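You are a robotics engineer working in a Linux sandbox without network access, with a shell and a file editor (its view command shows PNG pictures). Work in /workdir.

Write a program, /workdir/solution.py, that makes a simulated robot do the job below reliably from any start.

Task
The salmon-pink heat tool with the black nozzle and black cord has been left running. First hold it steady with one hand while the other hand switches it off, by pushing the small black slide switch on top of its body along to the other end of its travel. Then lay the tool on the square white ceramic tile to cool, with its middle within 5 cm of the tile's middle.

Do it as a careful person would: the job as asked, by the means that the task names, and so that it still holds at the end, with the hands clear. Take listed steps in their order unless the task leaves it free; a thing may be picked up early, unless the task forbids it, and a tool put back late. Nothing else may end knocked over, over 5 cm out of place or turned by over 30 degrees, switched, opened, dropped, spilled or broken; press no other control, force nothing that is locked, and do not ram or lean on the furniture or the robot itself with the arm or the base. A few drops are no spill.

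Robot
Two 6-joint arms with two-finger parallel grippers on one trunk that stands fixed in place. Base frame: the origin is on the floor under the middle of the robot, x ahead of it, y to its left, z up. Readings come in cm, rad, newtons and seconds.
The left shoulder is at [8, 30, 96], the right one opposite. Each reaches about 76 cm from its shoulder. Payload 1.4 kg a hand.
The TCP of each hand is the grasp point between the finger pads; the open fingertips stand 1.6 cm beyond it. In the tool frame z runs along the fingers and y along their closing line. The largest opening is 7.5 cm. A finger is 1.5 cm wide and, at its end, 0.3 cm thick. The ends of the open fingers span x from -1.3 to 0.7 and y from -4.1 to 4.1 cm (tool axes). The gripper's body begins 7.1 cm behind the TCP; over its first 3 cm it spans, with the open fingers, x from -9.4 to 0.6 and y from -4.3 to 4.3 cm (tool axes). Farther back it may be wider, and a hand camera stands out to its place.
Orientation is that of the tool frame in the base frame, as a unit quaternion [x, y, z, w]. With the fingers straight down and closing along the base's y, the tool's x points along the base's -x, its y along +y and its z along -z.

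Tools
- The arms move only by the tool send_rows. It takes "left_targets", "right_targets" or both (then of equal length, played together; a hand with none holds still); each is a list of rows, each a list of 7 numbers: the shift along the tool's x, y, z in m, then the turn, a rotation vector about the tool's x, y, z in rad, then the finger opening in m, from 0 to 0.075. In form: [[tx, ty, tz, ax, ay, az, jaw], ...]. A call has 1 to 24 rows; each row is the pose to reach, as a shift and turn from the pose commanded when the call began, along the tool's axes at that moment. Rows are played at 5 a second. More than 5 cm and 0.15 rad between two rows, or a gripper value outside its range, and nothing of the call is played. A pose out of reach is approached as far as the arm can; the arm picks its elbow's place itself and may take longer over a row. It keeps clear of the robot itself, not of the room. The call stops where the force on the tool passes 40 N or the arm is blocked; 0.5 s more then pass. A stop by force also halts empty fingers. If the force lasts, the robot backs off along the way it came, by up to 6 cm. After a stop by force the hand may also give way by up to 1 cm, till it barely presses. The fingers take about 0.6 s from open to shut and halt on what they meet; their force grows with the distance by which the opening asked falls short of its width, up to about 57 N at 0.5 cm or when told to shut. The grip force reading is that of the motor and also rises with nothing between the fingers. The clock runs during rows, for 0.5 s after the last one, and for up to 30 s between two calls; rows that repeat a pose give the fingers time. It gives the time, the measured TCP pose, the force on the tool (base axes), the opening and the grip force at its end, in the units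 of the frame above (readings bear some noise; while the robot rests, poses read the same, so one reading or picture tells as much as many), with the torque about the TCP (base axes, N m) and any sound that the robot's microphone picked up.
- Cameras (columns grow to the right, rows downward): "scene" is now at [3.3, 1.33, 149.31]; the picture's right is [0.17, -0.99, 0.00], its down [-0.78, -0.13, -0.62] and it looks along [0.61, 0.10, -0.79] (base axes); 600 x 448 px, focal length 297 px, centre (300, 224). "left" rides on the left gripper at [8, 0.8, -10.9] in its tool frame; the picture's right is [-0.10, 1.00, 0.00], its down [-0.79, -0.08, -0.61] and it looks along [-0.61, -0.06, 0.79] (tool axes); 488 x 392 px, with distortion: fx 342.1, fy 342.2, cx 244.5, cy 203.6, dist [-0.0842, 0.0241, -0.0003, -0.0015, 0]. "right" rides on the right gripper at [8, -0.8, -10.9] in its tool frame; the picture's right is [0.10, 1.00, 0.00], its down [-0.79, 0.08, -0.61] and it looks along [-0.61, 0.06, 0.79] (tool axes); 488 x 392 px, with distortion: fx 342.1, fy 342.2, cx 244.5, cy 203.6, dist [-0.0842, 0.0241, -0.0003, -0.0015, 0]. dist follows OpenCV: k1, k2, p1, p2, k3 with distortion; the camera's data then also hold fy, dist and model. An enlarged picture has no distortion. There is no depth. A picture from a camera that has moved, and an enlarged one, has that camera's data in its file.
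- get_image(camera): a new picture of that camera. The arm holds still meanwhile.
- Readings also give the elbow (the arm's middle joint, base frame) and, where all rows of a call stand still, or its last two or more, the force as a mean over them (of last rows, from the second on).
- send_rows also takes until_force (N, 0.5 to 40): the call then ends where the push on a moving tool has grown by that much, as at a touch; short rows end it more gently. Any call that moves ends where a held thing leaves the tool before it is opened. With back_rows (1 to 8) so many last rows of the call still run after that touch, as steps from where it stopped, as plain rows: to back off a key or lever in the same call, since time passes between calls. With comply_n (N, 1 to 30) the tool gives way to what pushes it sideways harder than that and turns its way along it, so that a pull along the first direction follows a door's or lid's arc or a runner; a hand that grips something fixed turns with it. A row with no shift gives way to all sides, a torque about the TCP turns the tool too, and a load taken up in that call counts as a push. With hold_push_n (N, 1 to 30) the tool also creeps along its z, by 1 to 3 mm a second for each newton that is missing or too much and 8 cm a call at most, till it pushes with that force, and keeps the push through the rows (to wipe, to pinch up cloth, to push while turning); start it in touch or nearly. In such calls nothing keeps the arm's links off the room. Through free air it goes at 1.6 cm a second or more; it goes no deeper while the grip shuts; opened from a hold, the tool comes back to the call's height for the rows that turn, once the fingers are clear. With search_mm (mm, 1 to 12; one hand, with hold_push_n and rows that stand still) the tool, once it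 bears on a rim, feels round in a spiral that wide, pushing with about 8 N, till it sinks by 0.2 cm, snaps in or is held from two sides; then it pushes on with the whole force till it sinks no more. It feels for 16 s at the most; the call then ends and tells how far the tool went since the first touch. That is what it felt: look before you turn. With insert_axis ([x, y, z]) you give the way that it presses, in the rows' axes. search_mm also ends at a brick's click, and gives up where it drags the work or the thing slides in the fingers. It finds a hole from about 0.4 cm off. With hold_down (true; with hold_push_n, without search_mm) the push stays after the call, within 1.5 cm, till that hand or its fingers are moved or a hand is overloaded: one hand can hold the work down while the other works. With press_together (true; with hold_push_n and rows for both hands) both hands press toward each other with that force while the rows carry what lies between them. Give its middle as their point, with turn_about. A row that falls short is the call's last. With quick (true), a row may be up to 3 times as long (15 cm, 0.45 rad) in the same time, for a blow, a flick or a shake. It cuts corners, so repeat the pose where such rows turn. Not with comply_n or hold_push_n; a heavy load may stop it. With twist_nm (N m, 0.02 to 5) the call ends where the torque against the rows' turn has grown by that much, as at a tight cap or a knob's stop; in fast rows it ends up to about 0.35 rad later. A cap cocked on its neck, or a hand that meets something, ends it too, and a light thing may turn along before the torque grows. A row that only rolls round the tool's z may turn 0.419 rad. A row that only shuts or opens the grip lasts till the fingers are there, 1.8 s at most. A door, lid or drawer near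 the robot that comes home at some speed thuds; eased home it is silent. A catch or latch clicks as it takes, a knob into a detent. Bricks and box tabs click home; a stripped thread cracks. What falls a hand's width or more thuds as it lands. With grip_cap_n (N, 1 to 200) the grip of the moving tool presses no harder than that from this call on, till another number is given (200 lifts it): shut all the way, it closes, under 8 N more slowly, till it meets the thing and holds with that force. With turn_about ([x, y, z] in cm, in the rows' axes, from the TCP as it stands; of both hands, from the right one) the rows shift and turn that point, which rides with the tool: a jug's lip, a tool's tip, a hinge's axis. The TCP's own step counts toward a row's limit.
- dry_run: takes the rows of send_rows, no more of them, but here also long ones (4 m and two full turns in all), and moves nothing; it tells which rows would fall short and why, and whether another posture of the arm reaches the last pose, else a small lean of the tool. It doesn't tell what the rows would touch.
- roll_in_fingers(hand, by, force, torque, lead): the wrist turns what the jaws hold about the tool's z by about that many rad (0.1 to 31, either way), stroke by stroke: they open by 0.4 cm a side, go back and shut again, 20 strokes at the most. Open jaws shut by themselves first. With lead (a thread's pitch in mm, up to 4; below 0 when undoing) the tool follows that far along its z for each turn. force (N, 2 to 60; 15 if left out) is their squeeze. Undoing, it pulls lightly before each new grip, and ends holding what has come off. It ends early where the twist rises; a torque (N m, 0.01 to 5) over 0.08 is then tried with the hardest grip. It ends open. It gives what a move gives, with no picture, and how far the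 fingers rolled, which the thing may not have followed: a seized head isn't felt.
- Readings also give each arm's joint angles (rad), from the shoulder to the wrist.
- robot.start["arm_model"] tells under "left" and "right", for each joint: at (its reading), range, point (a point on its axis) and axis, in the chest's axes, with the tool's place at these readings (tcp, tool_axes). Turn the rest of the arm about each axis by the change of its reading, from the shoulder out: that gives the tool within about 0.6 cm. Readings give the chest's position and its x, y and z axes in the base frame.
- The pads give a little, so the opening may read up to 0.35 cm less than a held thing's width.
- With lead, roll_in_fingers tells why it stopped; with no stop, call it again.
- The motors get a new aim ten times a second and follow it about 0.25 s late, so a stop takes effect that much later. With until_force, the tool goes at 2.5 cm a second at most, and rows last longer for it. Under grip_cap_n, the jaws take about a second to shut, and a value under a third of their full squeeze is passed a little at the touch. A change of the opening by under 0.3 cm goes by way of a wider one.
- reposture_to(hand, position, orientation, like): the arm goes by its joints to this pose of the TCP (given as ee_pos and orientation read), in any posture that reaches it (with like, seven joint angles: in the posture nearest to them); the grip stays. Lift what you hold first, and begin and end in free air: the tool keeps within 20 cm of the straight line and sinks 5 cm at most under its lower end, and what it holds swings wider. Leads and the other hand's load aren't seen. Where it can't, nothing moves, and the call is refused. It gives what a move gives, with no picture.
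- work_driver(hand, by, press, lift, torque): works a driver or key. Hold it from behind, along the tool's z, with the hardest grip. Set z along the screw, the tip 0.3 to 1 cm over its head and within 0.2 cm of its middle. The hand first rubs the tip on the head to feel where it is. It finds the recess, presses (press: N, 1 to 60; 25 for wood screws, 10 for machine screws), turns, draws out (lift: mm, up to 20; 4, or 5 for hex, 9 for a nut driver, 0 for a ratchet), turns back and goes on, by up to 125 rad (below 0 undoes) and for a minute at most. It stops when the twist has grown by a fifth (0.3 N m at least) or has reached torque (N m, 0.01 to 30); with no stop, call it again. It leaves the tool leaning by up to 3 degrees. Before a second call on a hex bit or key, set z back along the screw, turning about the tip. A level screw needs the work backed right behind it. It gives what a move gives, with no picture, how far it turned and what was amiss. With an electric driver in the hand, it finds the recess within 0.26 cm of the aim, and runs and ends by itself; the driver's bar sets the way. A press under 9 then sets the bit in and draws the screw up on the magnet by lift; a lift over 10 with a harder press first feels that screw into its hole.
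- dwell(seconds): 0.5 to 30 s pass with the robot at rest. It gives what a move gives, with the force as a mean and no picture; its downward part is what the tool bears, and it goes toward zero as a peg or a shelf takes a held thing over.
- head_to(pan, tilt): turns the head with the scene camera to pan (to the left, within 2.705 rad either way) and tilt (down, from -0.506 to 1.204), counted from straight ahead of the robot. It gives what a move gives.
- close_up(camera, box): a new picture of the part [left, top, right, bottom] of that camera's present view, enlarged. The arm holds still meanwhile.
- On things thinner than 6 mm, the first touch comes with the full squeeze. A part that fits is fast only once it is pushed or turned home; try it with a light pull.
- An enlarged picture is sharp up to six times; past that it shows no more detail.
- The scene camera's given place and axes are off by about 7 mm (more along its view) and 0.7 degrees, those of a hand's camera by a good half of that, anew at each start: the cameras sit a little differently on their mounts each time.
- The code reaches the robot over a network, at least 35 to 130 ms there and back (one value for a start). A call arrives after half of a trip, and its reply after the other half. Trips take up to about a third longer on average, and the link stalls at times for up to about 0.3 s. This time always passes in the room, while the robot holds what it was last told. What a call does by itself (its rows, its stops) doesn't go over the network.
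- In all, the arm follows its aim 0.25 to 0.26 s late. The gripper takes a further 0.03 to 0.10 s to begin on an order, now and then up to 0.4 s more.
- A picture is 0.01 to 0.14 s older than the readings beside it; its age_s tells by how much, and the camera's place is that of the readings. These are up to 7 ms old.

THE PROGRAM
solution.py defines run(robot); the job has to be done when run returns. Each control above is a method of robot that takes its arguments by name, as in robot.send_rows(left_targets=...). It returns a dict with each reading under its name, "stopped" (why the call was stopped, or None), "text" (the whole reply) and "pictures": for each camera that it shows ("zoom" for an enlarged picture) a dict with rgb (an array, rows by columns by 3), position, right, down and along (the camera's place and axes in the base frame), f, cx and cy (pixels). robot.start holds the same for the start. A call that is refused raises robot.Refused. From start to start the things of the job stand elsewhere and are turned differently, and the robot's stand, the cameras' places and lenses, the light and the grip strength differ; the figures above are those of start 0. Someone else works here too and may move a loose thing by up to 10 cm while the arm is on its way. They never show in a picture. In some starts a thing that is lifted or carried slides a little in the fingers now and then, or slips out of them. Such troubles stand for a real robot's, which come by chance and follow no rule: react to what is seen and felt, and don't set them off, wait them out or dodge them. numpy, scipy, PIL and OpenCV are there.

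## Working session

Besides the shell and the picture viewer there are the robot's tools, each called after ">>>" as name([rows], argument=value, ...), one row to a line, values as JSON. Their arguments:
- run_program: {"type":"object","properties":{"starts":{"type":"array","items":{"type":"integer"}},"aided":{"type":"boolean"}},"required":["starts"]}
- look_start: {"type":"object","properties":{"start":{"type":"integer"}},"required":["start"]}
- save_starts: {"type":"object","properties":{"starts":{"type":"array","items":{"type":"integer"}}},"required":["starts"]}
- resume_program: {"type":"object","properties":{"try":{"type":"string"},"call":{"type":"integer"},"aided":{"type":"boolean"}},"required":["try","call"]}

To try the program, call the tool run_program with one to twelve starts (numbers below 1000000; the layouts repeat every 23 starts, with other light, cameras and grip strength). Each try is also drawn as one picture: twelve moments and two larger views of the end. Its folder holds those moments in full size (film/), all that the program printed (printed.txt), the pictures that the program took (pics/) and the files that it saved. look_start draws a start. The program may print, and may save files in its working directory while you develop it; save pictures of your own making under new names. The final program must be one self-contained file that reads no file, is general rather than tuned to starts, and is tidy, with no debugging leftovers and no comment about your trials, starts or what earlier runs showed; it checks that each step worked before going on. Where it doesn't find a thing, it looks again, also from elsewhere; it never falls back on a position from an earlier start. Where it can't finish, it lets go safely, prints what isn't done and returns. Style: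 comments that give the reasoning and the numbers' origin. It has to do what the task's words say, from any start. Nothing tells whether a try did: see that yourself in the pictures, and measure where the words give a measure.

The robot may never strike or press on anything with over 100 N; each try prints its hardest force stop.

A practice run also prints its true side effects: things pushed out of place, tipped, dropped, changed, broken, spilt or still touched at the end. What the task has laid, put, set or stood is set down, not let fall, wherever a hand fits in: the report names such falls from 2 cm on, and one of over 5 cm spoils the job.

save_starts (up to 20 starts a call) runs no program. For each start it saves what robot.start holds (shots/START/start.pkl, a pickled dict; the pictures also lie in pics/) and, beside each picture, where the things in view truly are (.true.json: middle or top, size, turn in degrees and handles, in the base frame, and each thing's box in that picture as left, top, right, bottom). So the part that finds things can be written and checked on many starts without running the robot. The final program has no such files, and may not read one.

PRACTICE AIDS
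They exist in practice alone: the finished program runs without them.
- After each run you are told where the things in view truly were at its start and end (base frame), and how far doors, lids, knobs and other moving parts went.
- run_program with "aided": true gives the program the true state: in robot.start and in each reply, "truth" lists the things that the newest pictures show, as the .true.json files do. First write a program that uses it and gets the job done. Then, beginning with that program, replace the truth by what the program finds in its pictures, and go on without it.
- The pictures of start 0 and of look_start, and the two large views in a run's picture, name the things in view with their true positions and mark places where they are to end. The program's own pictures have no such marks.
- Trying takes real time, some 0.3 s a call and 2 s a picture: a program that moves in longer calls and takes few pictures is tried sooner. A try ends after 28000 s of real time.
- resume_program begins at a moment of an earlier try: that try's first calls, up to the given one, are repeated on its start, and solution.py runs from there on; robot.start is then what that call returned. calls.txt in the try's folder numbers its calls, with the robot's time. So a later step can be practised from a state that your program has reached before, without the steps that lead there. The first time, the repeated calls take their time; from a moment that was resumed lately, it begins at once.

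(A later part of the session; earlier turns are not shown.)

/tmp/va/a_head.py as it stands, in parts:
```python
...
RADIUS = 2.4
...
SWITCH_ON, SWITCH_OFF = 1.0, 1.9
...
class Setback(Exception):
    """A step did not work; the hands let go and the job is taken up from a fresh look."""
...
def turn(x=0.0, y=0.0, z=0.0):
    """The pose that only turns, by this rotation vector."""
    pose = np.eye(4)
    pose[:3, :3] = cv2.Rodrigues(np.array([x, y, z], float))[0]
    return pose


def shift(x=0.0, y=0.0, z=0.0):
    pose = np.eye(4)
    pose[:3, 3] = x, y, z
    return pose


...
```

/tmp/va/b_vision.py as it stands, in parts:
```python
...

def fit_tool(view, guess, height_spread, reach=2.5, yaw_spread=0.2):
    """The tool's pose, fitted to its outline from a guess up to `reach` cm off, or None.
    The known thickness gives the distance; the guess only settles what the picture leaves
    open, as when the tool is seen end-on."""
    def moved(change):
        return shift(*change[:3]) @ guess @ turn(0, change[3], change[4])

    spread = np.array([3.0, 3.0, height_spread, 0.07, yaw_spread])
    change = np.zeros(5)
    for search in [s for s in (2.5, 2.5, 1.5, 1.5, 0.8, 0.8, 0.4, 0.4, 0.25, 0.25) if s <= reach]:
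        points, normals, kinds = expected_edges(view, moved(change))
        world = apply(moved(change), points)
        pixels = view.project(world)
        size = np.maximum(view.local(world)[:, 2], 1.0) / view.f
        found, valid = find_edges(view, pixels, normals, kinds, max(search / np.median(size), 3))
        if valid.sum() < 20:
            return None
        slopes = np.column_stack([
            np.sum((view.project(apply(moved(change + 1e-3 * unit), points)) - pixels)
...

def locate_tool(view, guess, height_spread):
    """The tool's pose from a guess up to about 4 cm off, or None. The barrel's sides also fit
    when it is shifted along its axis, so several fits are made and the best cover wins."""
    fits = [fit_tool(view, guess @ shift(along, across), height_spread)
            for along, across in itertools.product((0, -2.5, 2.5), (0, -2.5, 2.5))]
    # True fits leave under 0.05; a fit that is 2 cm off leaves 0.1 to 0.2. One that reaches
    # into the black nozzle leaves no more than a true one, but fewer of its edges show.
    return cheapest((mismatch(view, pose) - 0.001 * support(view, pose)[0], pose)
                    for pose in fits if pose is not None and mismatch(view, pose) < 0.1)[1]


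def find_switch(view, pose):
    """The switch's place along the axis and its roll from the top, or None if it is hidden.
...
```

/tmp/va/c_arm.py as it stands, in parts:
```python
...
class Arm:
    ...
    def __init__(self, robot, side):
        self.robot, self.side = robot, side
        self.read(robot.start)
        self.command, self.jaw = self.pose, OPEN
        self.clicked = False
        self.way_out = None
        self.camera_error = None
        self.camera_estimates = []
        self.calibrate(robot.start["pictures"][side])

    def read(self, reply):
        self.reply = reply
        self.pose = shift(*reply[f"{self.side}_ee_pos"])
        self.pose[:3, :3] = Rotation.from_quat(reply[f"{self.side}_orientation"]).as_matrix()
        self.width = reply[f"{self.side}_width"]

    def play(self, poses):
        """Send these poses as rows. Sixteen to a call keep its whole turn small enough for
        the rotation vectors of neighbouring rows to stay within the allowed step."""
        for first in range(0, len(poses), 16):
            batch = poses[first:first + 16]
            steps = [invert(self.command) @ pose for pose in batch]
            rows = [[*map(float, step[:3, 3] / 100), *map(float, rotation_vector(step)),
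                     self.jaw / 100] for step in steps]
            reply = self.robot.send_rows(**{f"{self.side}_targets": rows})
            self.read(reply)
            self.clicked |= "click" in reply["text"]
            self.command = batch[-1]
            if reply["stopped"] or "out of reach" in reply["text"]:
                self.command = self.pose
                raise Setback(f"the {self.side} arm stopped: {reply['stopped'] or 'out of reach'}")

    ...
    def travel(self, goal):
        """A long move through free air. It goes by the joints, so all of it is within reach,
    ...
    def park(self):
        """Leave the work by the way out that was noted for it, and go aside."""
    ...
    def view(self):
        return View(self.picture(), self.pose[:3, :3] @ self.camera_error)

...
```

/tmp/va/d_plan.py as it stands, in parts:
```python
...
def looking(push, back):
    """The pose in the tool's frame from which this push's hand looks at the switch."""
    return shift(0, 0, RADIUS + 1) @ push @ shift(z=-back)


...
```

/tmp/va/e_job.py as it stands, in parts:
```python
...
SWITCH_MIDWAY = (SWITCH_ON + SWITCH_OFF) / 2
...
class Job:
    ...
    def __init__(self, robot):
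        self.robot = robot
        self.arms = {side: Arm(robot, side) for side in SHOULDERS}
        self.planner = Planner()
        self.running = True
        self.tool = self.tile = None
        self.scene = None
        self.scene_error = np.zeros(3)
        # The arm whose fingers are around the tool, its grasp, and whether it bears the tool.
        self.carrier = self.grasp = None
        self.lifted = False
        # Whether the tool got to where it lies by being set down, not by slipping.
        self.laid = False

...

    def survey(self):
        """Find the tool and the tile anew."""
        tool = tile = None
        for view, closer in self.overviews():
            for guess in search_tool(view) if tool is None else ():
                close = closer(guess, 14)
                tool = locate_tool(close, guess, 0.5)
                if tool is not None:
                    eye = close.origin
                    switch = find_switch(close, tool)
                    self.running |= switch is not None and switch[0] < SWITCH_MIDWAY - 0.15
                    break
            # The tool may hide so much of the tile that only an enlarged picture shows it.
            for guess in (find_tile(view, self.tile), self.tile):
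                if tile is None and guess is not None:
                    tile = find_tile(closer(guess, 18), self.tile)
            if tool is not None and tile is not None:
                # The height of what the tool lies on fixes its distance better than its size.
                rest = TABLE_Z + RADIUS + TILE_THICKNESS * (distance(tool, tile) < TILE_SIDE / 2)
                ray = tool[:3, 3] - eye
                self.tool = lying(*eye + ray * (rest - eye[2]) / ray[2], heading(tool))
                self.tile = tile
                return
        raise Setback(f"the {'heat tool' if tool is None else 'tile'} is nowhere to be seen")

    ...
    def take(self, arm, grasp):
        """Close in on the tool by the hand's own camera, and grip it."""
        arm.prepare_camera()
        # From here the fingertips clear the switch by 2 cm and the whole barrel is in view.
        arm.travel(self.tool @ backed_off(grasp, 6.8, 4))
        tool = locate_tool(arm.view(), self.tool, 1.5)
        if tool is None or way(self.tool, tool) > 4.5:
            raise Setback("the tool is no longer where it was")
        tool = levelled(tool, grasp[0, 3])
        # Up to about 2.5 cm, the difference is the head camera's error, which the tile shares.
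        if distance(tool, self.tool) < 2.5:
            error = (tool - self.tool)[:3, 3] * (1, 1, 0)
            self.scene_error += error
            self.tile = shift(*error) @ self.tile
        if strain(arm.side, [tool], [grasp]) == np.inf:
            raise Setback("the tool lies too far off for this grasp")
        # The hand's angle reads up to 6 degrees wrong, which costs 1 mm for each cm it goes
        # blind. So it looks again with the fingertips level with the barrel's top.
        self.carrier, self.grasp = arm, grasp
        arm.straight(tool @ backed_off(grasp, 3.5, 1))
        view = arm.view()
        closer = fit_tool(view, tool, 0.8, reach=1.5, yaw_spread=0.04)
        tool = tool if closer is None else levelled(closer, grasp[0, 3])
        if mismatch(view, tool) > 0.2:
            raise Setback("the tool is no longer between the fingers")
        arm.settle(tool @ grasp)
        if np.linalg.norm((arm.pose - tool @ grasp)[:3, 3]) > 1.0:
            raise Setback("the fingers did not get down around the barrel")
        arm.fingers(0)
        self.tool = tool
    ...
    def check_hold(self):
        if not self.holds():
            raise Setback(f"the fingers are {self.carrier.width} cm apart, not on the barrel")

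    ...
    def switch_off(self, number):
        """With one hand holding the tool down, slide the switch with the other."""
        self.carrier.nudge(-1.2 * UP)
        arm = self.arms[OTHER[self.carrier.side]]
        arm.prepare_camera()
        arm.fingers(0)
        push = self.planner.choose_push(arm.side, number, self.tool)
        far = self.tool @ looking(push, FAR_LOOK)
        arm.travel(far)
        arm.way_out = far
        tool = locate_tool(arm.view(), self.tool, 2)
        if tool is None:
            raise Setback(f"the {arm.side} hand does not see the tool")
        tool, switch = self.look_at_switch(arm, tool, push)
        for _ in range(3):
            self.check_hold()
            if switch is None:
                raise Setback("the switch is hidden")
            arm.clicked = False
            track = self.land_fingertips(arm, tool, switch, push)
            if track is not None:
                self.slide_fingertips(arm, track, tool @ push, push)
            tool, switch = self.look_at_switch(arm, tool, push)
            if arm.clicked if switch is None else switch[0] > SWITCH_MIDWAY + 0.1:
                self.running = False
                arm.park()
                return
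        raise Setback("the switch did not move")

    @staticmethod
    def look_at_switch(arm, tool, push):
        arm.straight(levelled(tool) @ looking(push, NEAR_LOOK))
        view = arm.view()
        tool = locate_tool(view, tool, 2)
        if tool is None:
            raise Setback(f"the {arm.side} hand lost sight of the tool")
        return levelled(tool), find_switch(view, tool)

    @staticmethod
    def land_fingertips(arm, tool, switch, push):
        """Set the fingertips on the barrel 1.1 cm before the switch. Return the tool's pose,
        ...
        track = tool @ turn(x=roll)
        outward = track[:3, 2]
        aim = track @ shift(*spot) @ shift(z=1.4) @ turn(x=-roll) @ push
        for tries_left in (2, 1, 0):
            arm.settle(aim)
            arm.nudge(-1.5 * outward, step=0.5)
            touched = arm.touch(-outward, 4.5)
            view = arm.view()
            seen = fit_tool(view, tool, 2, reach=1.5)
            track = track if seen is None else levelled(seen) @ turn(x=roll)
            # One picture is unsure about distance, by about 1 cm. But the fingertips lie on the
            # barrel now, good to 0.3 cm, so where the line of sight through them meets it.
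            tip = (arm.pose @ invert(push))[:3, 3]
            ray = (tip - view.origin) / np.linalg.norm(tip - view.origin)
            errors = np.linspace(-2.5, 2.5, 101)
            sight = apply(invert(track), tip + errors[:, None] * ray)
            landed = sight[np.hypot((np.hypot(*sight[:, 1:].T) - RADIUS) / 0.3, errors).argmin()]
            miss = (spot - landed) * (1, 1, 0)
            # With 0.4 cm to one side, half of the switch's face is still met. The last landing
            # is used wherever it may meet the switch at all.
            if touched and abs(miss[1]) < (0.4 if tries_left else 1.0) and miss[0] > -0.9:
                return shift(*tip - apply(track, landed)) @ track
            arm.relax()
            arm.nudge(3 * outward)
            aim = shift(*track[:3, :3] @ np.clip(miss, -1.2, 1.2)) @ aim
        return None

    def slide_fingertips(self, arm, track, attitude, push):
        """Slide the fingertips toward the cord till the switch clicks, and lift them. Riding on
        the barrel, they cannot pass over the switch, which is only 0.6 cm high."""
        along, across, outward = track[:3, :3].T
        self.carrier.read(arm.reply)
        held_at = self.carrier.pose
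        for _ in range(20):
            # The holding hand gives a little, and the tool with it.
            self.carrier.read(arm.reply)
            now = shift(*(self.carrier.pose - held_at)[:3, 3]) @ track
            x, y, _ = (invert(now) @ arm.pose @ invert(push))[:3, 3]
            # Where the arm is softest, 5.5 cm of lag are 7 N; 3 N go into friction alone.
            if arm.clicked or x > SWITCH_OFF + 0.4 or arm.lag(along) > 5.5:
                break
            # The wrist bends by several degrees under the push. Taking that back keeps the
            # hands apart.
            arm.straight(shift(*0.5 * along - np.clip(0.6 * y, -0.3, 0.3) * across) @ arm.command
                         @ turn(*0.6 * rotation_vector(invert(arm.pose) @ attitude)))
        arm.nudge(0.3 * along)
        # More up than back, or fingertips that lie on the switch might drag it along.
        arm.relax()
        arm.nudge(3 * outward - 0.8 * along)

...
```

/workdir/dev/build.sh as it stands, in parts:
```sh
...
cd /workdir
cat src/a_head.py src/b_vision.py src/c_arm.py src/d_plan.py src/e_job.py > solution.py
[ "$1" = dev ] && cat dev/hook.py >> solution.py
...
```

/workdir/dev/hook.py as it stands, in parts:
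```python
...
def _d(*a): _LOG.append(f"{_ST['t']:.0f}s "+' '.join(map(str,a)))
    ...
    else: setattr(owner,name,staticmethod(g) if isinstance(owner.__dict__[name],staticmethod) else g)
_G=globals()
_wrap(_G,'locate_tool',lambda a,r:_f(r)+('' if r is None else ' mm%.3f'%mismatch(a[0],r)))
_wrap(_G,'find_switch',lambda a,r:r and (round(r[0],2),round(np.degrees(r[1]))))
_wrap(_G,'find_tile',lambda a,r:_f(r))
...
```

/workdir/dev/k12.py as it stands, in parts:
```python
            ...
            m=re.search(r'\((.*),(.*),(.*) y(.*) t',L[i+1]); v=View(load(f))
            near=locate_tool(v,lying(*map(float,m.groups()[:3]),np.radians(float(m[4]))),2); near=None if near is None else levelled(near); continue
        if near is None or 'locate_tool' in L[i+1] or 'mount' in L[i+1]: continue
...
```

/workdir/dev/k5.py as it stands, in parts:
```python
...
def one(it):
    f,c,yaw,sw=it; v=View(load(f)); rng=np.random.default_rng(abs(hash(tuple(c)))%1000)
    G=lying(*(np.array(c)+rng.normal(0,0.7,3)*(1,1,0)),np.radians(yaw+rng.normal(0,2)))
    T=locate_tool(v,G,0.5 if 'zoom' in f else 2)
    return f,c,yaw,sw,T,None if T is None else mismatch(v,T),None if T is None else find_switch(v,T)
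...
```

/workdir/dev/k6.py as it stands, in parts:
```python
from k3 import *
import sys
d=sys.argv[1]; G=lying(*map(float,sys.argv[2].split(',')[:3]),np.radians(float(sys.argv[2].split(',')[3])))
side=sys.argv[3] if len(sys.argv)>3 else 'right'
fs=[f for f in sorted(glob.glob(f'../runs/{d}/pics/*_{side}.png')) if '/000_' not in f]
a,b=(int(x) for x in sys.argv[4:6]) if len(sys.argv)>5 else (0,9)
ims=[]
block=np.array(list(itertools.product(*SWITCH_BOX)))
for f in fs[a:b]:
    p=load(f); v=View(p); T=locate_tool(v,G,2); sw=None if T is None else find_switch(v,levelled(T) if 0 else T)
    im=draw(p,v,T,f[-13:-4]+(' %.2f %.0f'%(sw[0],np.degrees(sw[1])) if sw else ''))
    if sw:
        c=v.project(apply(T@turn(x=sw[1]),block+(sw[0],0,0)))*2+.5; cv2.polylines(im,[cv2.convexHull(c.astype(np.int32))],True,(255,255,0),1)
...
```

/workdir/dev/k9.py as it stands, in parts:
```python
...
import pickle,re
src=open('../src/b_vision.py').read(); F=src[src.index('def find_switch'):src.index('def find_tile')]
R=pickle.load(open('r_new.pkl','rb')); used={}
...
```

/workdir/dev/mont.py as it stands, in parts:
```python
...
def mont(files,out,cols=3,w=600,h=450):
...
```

```bash
cd /workdir; python3 - <<'E'
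p='src/b_vision.py'; s=open(p).read()
old=s[s.index("def fit_tool"):s.index("    change = np.zeros(5)")]
new='''# How far off a guess of the tool's pose is likely to be, as x, y, z, pitch and yaw: from the
# head camera's search, from another camera, and from the same camera a few cm earlier.
SEARCHED = (3.0, 3.0, 0.5, 0.07, 0.2)
HANDED_OVER = (3.0, 3.0, 1.5, 0.07, 0.2)
JUST_SEEN = (0.5, 0.5, 0.5, 0.04, 0.04)


def fit_tool(view, guess, spread):
    """The tool's pose, fitted to its outline from a guess with this spread, or None. The known
    thickness gives the distance; the guess only settles what the picture leaves open, as when
    the tool is seen end-on or fingers hide much of it."""
    def moved(change):
        return shift(*change[:3]) @ guess @ turn(0, change[3], change[4])

    spread = np.array(spread)
'''
s=s.replace(old,new)
s=s.replace("    for search in [s for s in (2.5, 2.5, 1.5, 1.5, 0.8, 0.8, 0.4, 0.4, 0.25, 0.25) if s <= reach]:\n","    for search in np.repeat([s for s in (2.5, 1.5, 0.8, 0.4, 0.25) if s <= 2 * spread[0]], 2):\n")
s=s.replace("def locate_tool(view, guess, height_spread):","def locate_tool(view, guess, spread):").replace("guess @ shift(along, across), height_spread)","guess @ shift(along, across), spread)")
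open(p,'w').write(s)
E
cd dev; sed -i "s/,2); near=None if/,HANDED_OVER); near=None if/" k12.py; sed -i "s/0.5 if 'zoom' in f else 2)/SEARCHED if 'zoom' in f else HANDED_OVER)/" k5.py; sed -i "s/locate_tool(v,G,2)/locate_tool(v,G,HANDED_OVER)/" k6.py
export OMP_NUM_THREADS=1; python3 k12.py ../src "fit_tool(v,near,JUST_SEEN)" > /tmp/a.txt & python3 k12.py ../src "fit_tool(v,near,(0.3,0.3,0.3,0.03,0.03)) if 0 else fit_tool(v,near,(0.75,0.75,0.75,0.04,0.04))" > /tmp/b.txt; wait; cat /tmp/a.txt /tmp/b.txt
```

```text
014_start8/pics/063_right.png [-1.6e-01  8.0e-01  3.0e-02  1.0e-02  1.0e+02]
016_start29/pics/189_right.png None
38 [[-3.00e-01 -1.60e-01 -3.00e-02  7.00e-02  2.40e-01]
 [ 4.00e-02  8.00e-02  2.00e-01  5.10e-01  8.00e-01]
 [-7.40e-01 -5.20e-01  1.30e-01  5.90e-01  1.54e+00]
 [ 0.00e+00  0.00e+00  1.00e-02  2.00e-02  3.00e-02]
 [ 2.60e+01  3.98e+01  5.75e+01  8.80e+01  1.11e+02]]
014_start8/pics/063_right.png [-1.6e-01  8.0e-01 -3.0e-02  1.0e-02  9.9e+01]
015_start11/pics/080_right.png [-8.2e-01  8.0e-01  7.3e-01  3.0e-02  3.3e+01]
015_start6/pics/072_right.png [-8.2e-01  8.6e-01 -1.9e-01  2.0e-02  3.6e+01]
015_start6/pics/082_right.png None
016_start29/pics/200_right.png [-8.0e-01  8.3e-01 -4.0e-02  1.0e-02  4.3e+01]
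016_start45/pics/052_right.png None
016_start45/pics/068_right.png [-9.7e-01  9.4e-01  8.0e-01  2.0e-02  3.5e+01]
37 [[-9.70e-01 -7.70e-01 -4.00e-02  7.00e-02  2.70e-01]
 [ 7.00e-02  1.10e-01  3.20e-01  8.00e-01  9.40e-01]
 [-8.20e-01 -5.30e-01  6.00e-02  7.60e-01  1.62e+00]
 [ 0.00e+00  0.00e+00  1.00e-02  2.00e-02  3.00e-02]
 [ 2.80e+01  3.46e+01  5.30e+01  8.94e+01  1.12e+02]]
```

```bash
cd /workdir; python3 - <<'E'
p='src/e_job.py'; s=open(p).read()
def rep(a,b):
    global s
    assert s.count(a)==1,(a,s.count(a)); s=s.replace(a,b)
rep("tool = locate_tool(close, guess, 0.5)","tool = locate_tool(close, guess, SEARCHED)")
rep("tool = locate_tool(arm.view(), self.tool, 1.5)","tool = locate_tool(arm.view(), self.tool, HANDED_OVER)")
rep("closer = fit_tool(view, tool, 0.8, reach=1.5, yaw_spread=0.04)","closer = fit_tool(view, tool, np.multiply(JUST_SEEN, (2, 2, 1.5, 1.5, 1)))")
rep("tool = locate_tool(arm.view(), self.tool, 2)","tool = locate_tool(arm.view(), self.tool, HANDED_OVER)")
rep("tool = locate_tool(view, tool, 2)","tool = locate_tool(view, tool, HANDED_OVER)")
rep("seen = fit_tool(view, tool, 2, reach=1.5)","seen = fit_tool(view, tool, JUST_SEEN)")
rep('''                    switch = find_switch(close, tool)
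                    self.running |= switch is not None and switch[0] < SWITCH_MIDWAY - 0.15
''','''                    self.note_switch(find_switch(close, tool))
''')
rep('''    def survey(self):
''','''    def note_switch(self, switch):
        """Believe a picture that shows the switch clearly toward one end of its travel. The
        tool is known to run at first, so it only counts as off once it has been pushed."""
        if switch is not None and abs(switch[0] - SWITCH_MIDWAY) > 0.15:
            self.running = switch[0] < SWITCH_MIDWAY or not self.pushed

    def survey(self):
''')
rep('''        self.running = True
''','''        self.running, self.pushed = True, False
''')
old=s[s.index("        tool, switch = self.look_at_switch(arm, tool, push)\n        for _ in range(3):"):s.index("    @staticmethod\n    def look_at_switch")]
new='''        for tries_left in (3, 2, 1, 0):
            tool, switch = self.look_at_switch(arm, tool, push)
            self.note_switch(switch)
            if not self.running:
                break
            if switch is None or not tries_left:
                raise Setback("the switch is hidden" if tries_left else "the switch did not move")
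            self.check_hold()
            clicks = arm.clicks
            track = self.land_fingertips(arm, tool, switch, push)
            if track is not None:
                self.slide_fingertips(arm, track, tool @ push, push)
            # The switch clicks each time it snaps over. The head camera checks it again later.
            self.pushed, self.running = True, (arm.clicks - clicks) % 2 == 0
            if not self.running:
                break
        arm.park()

'''
s=s.replace(old,new)
rep('''        held_at = self.carrier.pose
''','''        held_at, clicks = self.carrier.pose, arm.clicks
''')
rep("if arm.clicked or x >","if arm.clicks > clicks or x >")
open(p,'w').write(s)

p='src/c_arm.py'; s=open(p).read()
rep("self.clicked = False","self.clicks = 0")
rep('self.clicked |= "click" in reply["text"]','self.clicks += "click" in reply["text"]')
open(p,'w').write(s)

p='src/d_plan.py'; s=open(p).read()
rep('''    """The pose in the tool's frame from which this push's hand looks at the switch."""
    return shift(0, 0, RADIUS + 1) @ push @ shift(z=-back)
''','''    """The pose in the tool's frame from which this push's hand looks at the switch. The switch
    has to lie on the camera's side of the fingers, or they hide it."""
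    behind = max(-push[:3, 0] @ (SWITCH_OFF, 0, -0.6), 0)
    return shift(0, 0, RADIUS + 1) @ push @ shift(x=-behind, z=-back)
''')
open(p,'w').write(s)
E
grep -n "heard" -h runs/016*/debug.txt runs/015*/debug.txt | sed 's/.*send_rows//' | sort | uniq -c; dev/show.sh runs/016_start45; dev/show.sh runs/016_start34
```

```text
     10  None ['heard: click']
12s locate_tool (64.4,14.8,78.1 y142 t-0) mm0.010
12s find_switch (1.0, 2)
12s survey ok (64.2,14.7,78.4 y142 t0)
12s choose_grasp left[C x6 l45 r10]
23s locate_tool (64.6,14.0,78.3 y143 t0) mm0.030
28s take ok (64.6,14.1,78.4 y143 t0)
28s choose_place ('(61.6,11.1,78.4 y143 t0)', True)
39s set_down ok (62.6,10.7,78.7 y142 t0)
46s choose_push <b-90 l60 s-105>
52s locate_tool (63.5,10.6,80.4 y142 t-1) mm0.010
54s locate_tool (63.2,10.8,80.3 y141 t-2) mm0.006
54s find_switch (1.0, -2)
89s land_fingertips None
90s locate_tool (63.6,10.4,80.5 y142 t-1) mm0.006
90s find_switch (1.12, -3)
98s land_fingertips (64.3,10.5,80.0 y144 t0) tip[-0.18  0.34  2.26]
109s 91 send_rows None ['heard: click']
115s locate_tool (63.7,10.4,80.5 y141 t-2) mm0.006
115s find_switch (1.96, -3)
125s switch_off ok (62.6,10.7,78.7 y142 t0)
125s choose_place ('(62.6,1.7,78.7 y172 t0)', False)
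138s set_down ok (63.7,1.2,78.6 y172 t0)
150s locate_tool (64.1,0.9,78.0 y171 t1) mm0.011
150s find_switch (2.04, -1)
150s survey ok (63.7,0.9,78.4 y171 t0)
150s choose_grasp right[C x2 l45 r-10]
159s locate_tool (64.0,2.0,79.2 y170 t-1) mm0.009
166s take ok (64.0,1.7,79.0 y170 t0)
166s choose_place ('(48.3,-9.5,79.1 y-110 t0)', False)
184s set_down ok (49.4,-9.1,79.1 y-109 t0)
195s locate_tool (50.9,-9.0,78.3 y-97 t1) mm0.014
195s find_switch (2.0, -2)
195s survey ok (50.4,-8.9,79.1 y-97 t0)
12s locate_tool (61.7,11.3,77.8 y133 t2) mm0.023
12s find_switch (1.04, 2)
12s survey ok (61.2,11.2,78.4 y133 t0)
12s choose_grasp left[C x6 l45 r20]
22s locate_tool (62.7,9.9,79.6 y131 t-4) mm0.028
28s take ok (62.4,9.8,79.2 y131 t0)
28s choose_place ('None', True)
36s choose_push <b-90 l50 s-105>
41s locate_tool (62.9,10.5,79.0 y131 t-2) mm0.008
44s locate_tool (62.4,10.9,79.1 y131 t-1) mm0.006
44s find_switch (0.96, 2)
51s land_fingertips (62.8,11.0,78.6 y130 t0) tip[-0.66  0.06  2.26]
66s 51 send_rows None ['heard: click']
72s locate_tool (62.6,10.6,79.2 y131 t-0) mm0.004
72s find_switch (1.96, 3)
82s switch_off ok (62.4,9.8,79.2 y131 t0)
82s choose_place ('(58.6,-12.9,79.1 y-170 t0)', False)
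97s set_down ok (59.7,-13.7,81.2 y-170 t0)
111s locate_tool (61.8,-12.2,78.1 y-173 t1) mm0.012
111s find_switch (2.0, 0)
111s survey ok (61.0,-12.0,79.1 y-173 t0)
```

```bash
cd /workdir; awk '/switch_off ok/{f=1} /choose_grasp left/{f=0} f' runs/016_start37/debug.txt | cut -c1-130; sed -n 1,400p runs/016_start37/calls.txt | sed -n '100,130p' | cut -c1-200; ls runs/016_start37/pics | grep png | tr '\n' ' '
```

```text
114s switch_off ok (47.0,14.2,78.7 y164 t0)
114s pic 100 ['zoom']  T[46.5, 15.3, 78.4] y166.0 t1 sw-0.0
114s find_tile (52.2,-9.0,76.7 y-15 t0)
114s choose_place ('(52.2,-9.0,79.1 y-110 t0)', False)
117s straight right at[40.8 15.2 82.6] err[-0.3 -0.3 -1.2] 2deg w0.46
117s carry SETBACK the fingers are 0.46 cm apart, not on the barrel
117s move_on SETBACK the fingers are 0.46 cm apart, not on the barrel
118s straight right at[40.8 15.2 82.5] err[-0.1 -0.1 -0.1] 0deg w0.46
122s straight right at[39.6 13.3 89.2] err[ 0.3  0.1 -0.5] 0deg w7.46
129s clear_hands ok (47.0,14.2,78.7 y164 t0)
130s pic 109 ['scene']  T[47.3, 14.5, 78.5] y156.0 t2 sw-0.0
130s pic 110 ['zoom']  T[47.3, 14.5, 78.5] y156.0 t2 sw-0.0
130s locate_tool (48.2,14.2,78.1 y157 t2) mm0.005
130s find_switch (1.92, 2)
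130s find_tile (52.5,-8.8,76.7 y-15 t0)
130s pic 111 ['zoom']  T[47.3, 14.5, 78.5] y156.0 t2 sw-0.0
130s find_tile (52.2,-9.0,76.7 y-15 t0)
130s survey ok (48.0,14.1,78.4 y157 t0)
130s choose_grasp right[C x2 l35 r-20]
139s pic 115 ['right']  T[47.3, 14.5, 78.5] y156.0 t2 sw-0.0
139s locate_tool (48.0,14.0,78.6 y154 t1) mm0.009
141s straight right at[44.4 14.2 83.3] err[-0.2  0.2  0.6] 0deg w7.46
141s pic 117 ['right']  T[47.3, 14.5, 78.5] y156.0 t2 sw-0.0
142s straight right at[45.8 14.7 79.9] err[-0.3 -0.1  0.5] 0deg w7.46
143s straight right at[46.1 14.8 79.5] err[-0.3  0.   0.5] 0deg w7.46
145s take ok (48.0,14.1,78.7 y154 t0)
145s pic 121 ['zoom']  T[47.4, 14.7, 78.5] y156.0 t3 sw0.0
145s find_tile None
145s choose_place ('(52.2,-9.0,79.1 y-110 t0)', False)
148s straight right at[46.1 14.2 83.2] err[ 0.  -0.6 -0.7] 2deg w1.3
148s carry SETBACK the fingers are 1.3 cm apart, not on the barrel
148s move_on SETBACK the fingers are 1.3 cm apart, not on the barrel
149s straight right at[46.1 14.1 83.2] err[ 0.  -0.1  0.1] 0deg w1.08
152s straight right at[44.3 12.4 89.6] err[ 0.2 -0.1 -0.6] 0deg w7.49
159s clear_hands ok (48.0,14.1,78.7 y154 t0)
160s pic 130 ['scene']  T[48.9, 16.0, 78.5] y153.0 t2 sw0.0
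160s pic 131 ['zoom']  T[48.9, 16.0, 78.5] y153.0 t2 sw0.0
160s locate_tool (49.8,15.6,78.0 y153 t1) mm0.009
160s find_switch (1.92, 2)
160s find_tile (52.5,-8.8,76.7 y-15 t0)
160s pic 132 ['zoom']  T[48.9, 16.0, 78.5] y153.0 t2 sw0.0
160s find_tile (52.2,-9.0,76.7 y-15 t0)
160s survey ok (49.6,15.5,78.4 y153 t0)
100 114.1 s close_up
101 117.3 s send_rows
102 118.2 s send_rows
103 119.8 s send_rows
104 121.8 s send_rows
105 122.9 s send_rows
106 126.7 s send_rows
107 128.6 s send_rows
108 129.7 s head_to
109 129.7 s get_image
110 129.9 s close_up
111 130.9 s close_up
112 135.6 s send_rows
113 137.6 s send_rows
114 138.9 s send_rows
115 138.9 s get_image
116 140.8 s send_rows
117 140.9 s get_image
118 142.3 s send_rows
119 143.3 s send_rows
120 144.6 s send_rows
121 144.7 s close_up
122 147.7 s send_rows
123 148.7 s send_rows
124 150.2 s send_rows
125 152.2 s send_rows
126 153.3 s send_rows
127 157.1 s send_rows
128 158.8 s send_rows
129 159.9 s head_to
130 159.9 s get_image
000_left.png 000_right.png 000_scene.png 008_scene.png 009_zoom.png 010_zoom.png 013_right.png 016_right.png 019_right.png 024_zoom.png 026_left.png 031_left.png 033_left.png 042_left.png 062_left.png 075_left.png 091_left.png 113_left.png 119_zoom.png 130_scene.png 131_zoom.png 132_zoom.png 137_right.png 139_right.png 143_zoom.png 154_scene.png 155_zoom.png 156_zoom.png 159_left.png 162_left.png 166_zoom.png 174_zoom.png 179_zoom.png 181_zoom.png 188_scene.png 189_zoom.png 190_zoom.png 
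```

```bash
cd /workdir/dev; python3 -c "
from mont import mont
d='../runs/016_start37/pics/'
mont([d+f+'.png' for f in('010_zoom','016_right','019_right','119_zoom','131_zoom','137_right','139_right','143_zoom','189_zoom')],'m.png',3,600,450)"
```

```text
(no output)
```

View /workdir/dev/m.png

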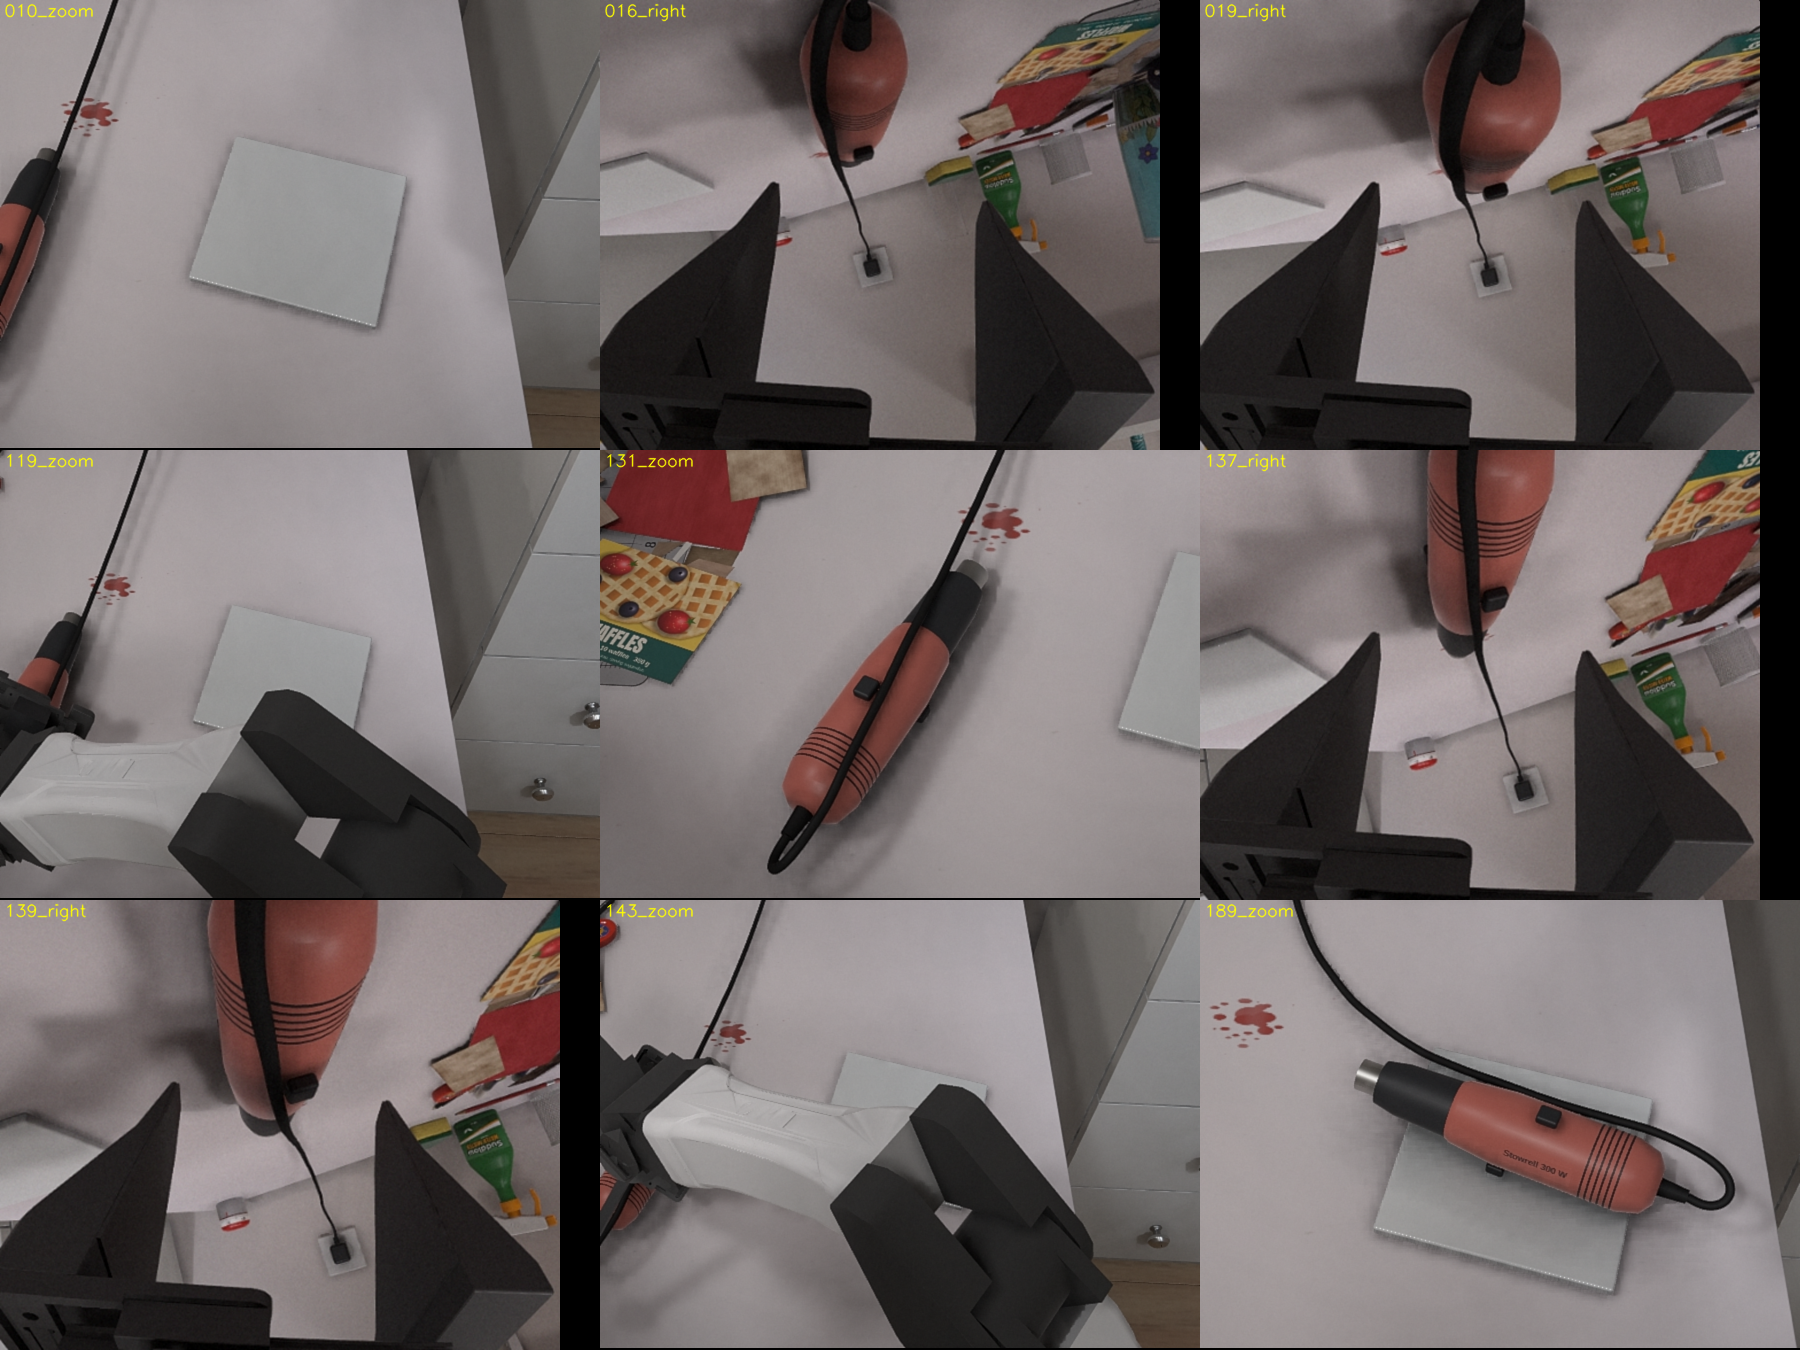

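```bash
cd /workdir; cat > dev/g1.py <<'E'
import glob,re,sys
for d in sorted(glob.glob('runs/01[1-9]_start*')+glob.glob('runs/02*_start*')):
    try: L=open(d+'/debug.txt').read().split('\n')
    except OSError: continue
    g=None
    for i,l in enumerate(L):
        if 'choose_grasp' in l and 'SETBACK' not in l: g=l.split('choose_grasp ')[1]; side=g.split('[')[0]; ws=[]; took=None; 
        if 'take ok' in l:
            m=re.search(r'at\[(.*?)\]',[x for x in L[:i] if 'straight '+side in x][-1]); z=float(m[1].split()[2]); tz=float(re.search(r',([\d.]+) y',l)[1]); took=z-tz
        if g and took is not None and 'straight '+side in l: ws.append(l.split(' w')[-1])
        if g and took is not None and ('carry SETBACK' in l or 'clear_hands' in l):
            print(d[5:],g,'tcp over axis %.1f'%took,'SLIP' if 'carry' in l else 'ok',' '.join(ws[:9])); g=None
E
python3 dev/g1.py
```

```text
011_start0 left[C x6 l40 r-20] tcp over axis 1.0 ok 4.85 4.85 4.85 4.83 4.83 4.83 4.83 4.83 4.83
011_start3 left[N x6 l30 r-20] tcp over axis 1.1 ok 4.92 4.9 4.9 4.9 4.9 4.9 4.9 7.49
011_start3 right[N x-2 l35 r0] tcp over axis 0.4 ok 4.78 4.78 4.78 4.78 4.78 4.78 4.78 4.78 7.46
011_start4 right[C x6 l45 r-10] tcp over axis 0.6 ok 4.86 4.86 7.46
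011_start4 right[C x6 l45 r-20] tcp over axis 0.9 ok 4.9 4.86 7.49
011_start4 right[C x6 l45 r-0] tcp over axis 0.3 ok 4.8 4.8 4.8 4.8 4.8 4.8 7.49
011_start4 right[C x6 l40 r10] tcp over axis 0.5 ok 4.93 4.93 7.49
011_start4 right[C x6 l45 r20] tcp over axis 0.8 ok 4.86 4.86 7.46
011_start4 right[C x6 l40 r20] tcp over axis 0.8 ok 4.83 4.83 7.49
011_start4 right[C x6 l50 r-20] tcp over axis 0.7 ok 4.86 4.86 7.46
011_start4 right[C x6 l45 r-0] tcp over axis 0.3 ok 4.8 4.77 7.49
011_start4 right[C x6 l50 r-20] tcp over axis 0.7 ok 4.86 4.86 7.46
011_start4 right[C x6 l45 r20] tcp over axis 0.7 ok 4.86 4.86 7.49
011_start4 right[C x6 l50 r-20] tcp over axis 0.9 ok 4.86 4.86 4.86 4.86 4.86 4.86 4.86 4.86 4.86
013_start13 right[C x6 l45 r-10] tcp over axis 0.4 SLIP 4.86
013_start13 right[C x6 l45 r-10] tcp over axis 0.7 ok 4.84 4.84 4.84 4.84 4.82 4.82 4.82 4.82 4.82
013_start16 left[N x2 l20 r0] tcp over axis 0.3 ok 4.77 4.77 4.77 4.77 4.77 4.77 7.46
013_start16 left[N x6 l10 r-10] tcp over axis 0.4 ok 4.86 4.86 4.86 4.86 4.86 4.86 7.46
013_start16 left[N x6 l15 r-20] tcp over axis 0.7 ok 4.9 4.9 7.49
013_start16 left[N x6 l15 r-10] tcp over axis 0.6 ok 4.86 4.86 7.49
013_start16 left[N x-2 l50 r0] tcp over axis 0.4 ok 4.77 4.77 4.77 4.77 4.77 4.77 4.77 7.46
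013_start4 right[C x6 l45 r-10] tcp over axis 0.5 ok 4.83 4.83 4.83 4.83 4.83 4.83 4.83 4.83 4.83
014_start20 left[N x6 l-15 r-20] tcp over axis 1.1 ok 4.89 4.89 4.89 4.89 4.89 4.81 4.81 4.81 4.81
014_start20 right[N x2 l15 r-10] tcp over axis 0.5 ok 4.89 4.89 4.89 4.89 4.89 4.89 4.89 4.89 4.89
014_start20 right[N x2 l30 r0] tcp over axis 0.4 ok 4.79 4.79 4.79 4.79 4.79 4.79 4.79 4.79 7.48
014_start23 left[C x6 l35 r-20] tcp over axis 0.8 ok 4.86 4.86 4.86 4.86 4.86 4.83 4.83 4.83 4.83
014_start40 left[C x6 l35 r-0] tcp over axis -0.1 ok 4.82 4.82 4.82 4.82 4.82 4.82 4.82 4.82 4.82
014_start8 left[C x6 l35 r-20] tcp over axis 0.8 ok 4.86 4.84 4.84 4.84 4.84 4.8 4.8 4.8 7.5
015_start11 left[C x6 l45 r10] tcp over axis 0.5 SLIP 4.92 4.92 1.07
015_start11 left[C x6 l35 r20] tcp over axis 0.6 ok 4.92 4.92 4.92 4.92 4.88 4.88 4.88 4.88 7.47
015_start14 left[C x6 l25 r20] tcp over axis 0.9 ok 4.92 4.88 4.88 4.88 4.88 4.88 4.88 4.88 4.88
015_start22 left[C x6 l45 r10] tcp over axis 0.5 SLIP 4.84 4.82 4.82 4.82 4.82 4.82 4.81 4.77
015_start22 left[C x2 l30 r-0] tcp over axis 0.1 ok 4.81 4.81 4.81 4.81 4.81 4.81 4.81 4.81 7.5
015_start22 right[C x2 l40 r-10] tcp over axis 0.4 ok 4.85 4.85 4.85 4.85 4.85 4.85 4.85 4.85 4.85
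015_start6 left[C x6 l50 r10] tcp over axis 0.7 SLIP 4.9
015_start6 left[C x6 l50 r10] tcp over axis 0.8 ok 4.87 4.87 4.87 4.87 4.87 4.87 4.87 4.87 4.87
016_start29 left[C x6 l50 r10] tcp over axis 0.2 ok 4.85 4.79 4.79 4.79 4.79 4.79 4.79 4.79 7.48
016_start29 left[C x6 l45 r20] tcp over axis 0.9 ok 4.85 4.85 4.85 4.85 4.85 4.85 4.85 4.85 4.85
016_start34 left[C x6 l45 r20] tcp over axis 0.6 ok 4.9 4.9 4.9 4.9 4.83 4.79 4.79 4.79 4.79
016_start37 right[C x6 l50 r-20] tcp over axis 0.7 SLIP 4.87 0.46
016_start37 right[C x2 l35 r-20] tcp over axis 0.8 SLIP 1.3
016_start37 left[C x2 l-0 r20] tcp over axis 0.6 ok 4.9 4.9 4.9 4.9 4.9 4.9 4.9 4.9 4.9
016_start45 left[C x6 l45 r10] tcp over axis 0.7 ok 4.85 4.85 4.85 4.85 4.85 4.85 4.83 4.83 4.83
016_start45 right[C x2 l45 r-10] tcp over axis 0.4 ok 4.85 4.85 4.85 4.85 4.85 4.85 4.85 4.85 4.85
```

```bash
cd /workdir; python3 - <<'E'
p='dev/hook.py'; s=open(p).read()
s=s.replace("_G=globals()\n","_G=globals()\n_clip=np.clip\n")
open(p,'w').write(s)
E
dev/build.sh dev; sed -i 's/^            # With 0.4 cm to one side, half/            _d("landing",touched,landed.round(2),miss.round(2),seen is None)\n&/' solution.py; grep -n '_d("landing' solution.py; cat > dev/build.sh <<'E'
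#!/bin/sh
cd /workdir
cat src/a_head.py src/b_vision.py src/c_arm.py src/d_plan.py src/e_job.py > solution.py
if [ "$1" = dev ]; then
cat dev/hook.py >> solution.py
sed -i 's/^            # With 0.4 cm to one side, half/            _d("landing",touched,landed.round(2),miss.round(2),seen is None)\n&/' solution.py
fi
python3 -m py_compile solution.py && wc -l solution.py
E
dev/build.sh dev; rm -rf src_v4; cp -r src src_v4
```

```text
1381 solution.py
1250:            _d("landing",touched,landed.round(2),miss.round(2),seen is None)
1382 solution.py
```

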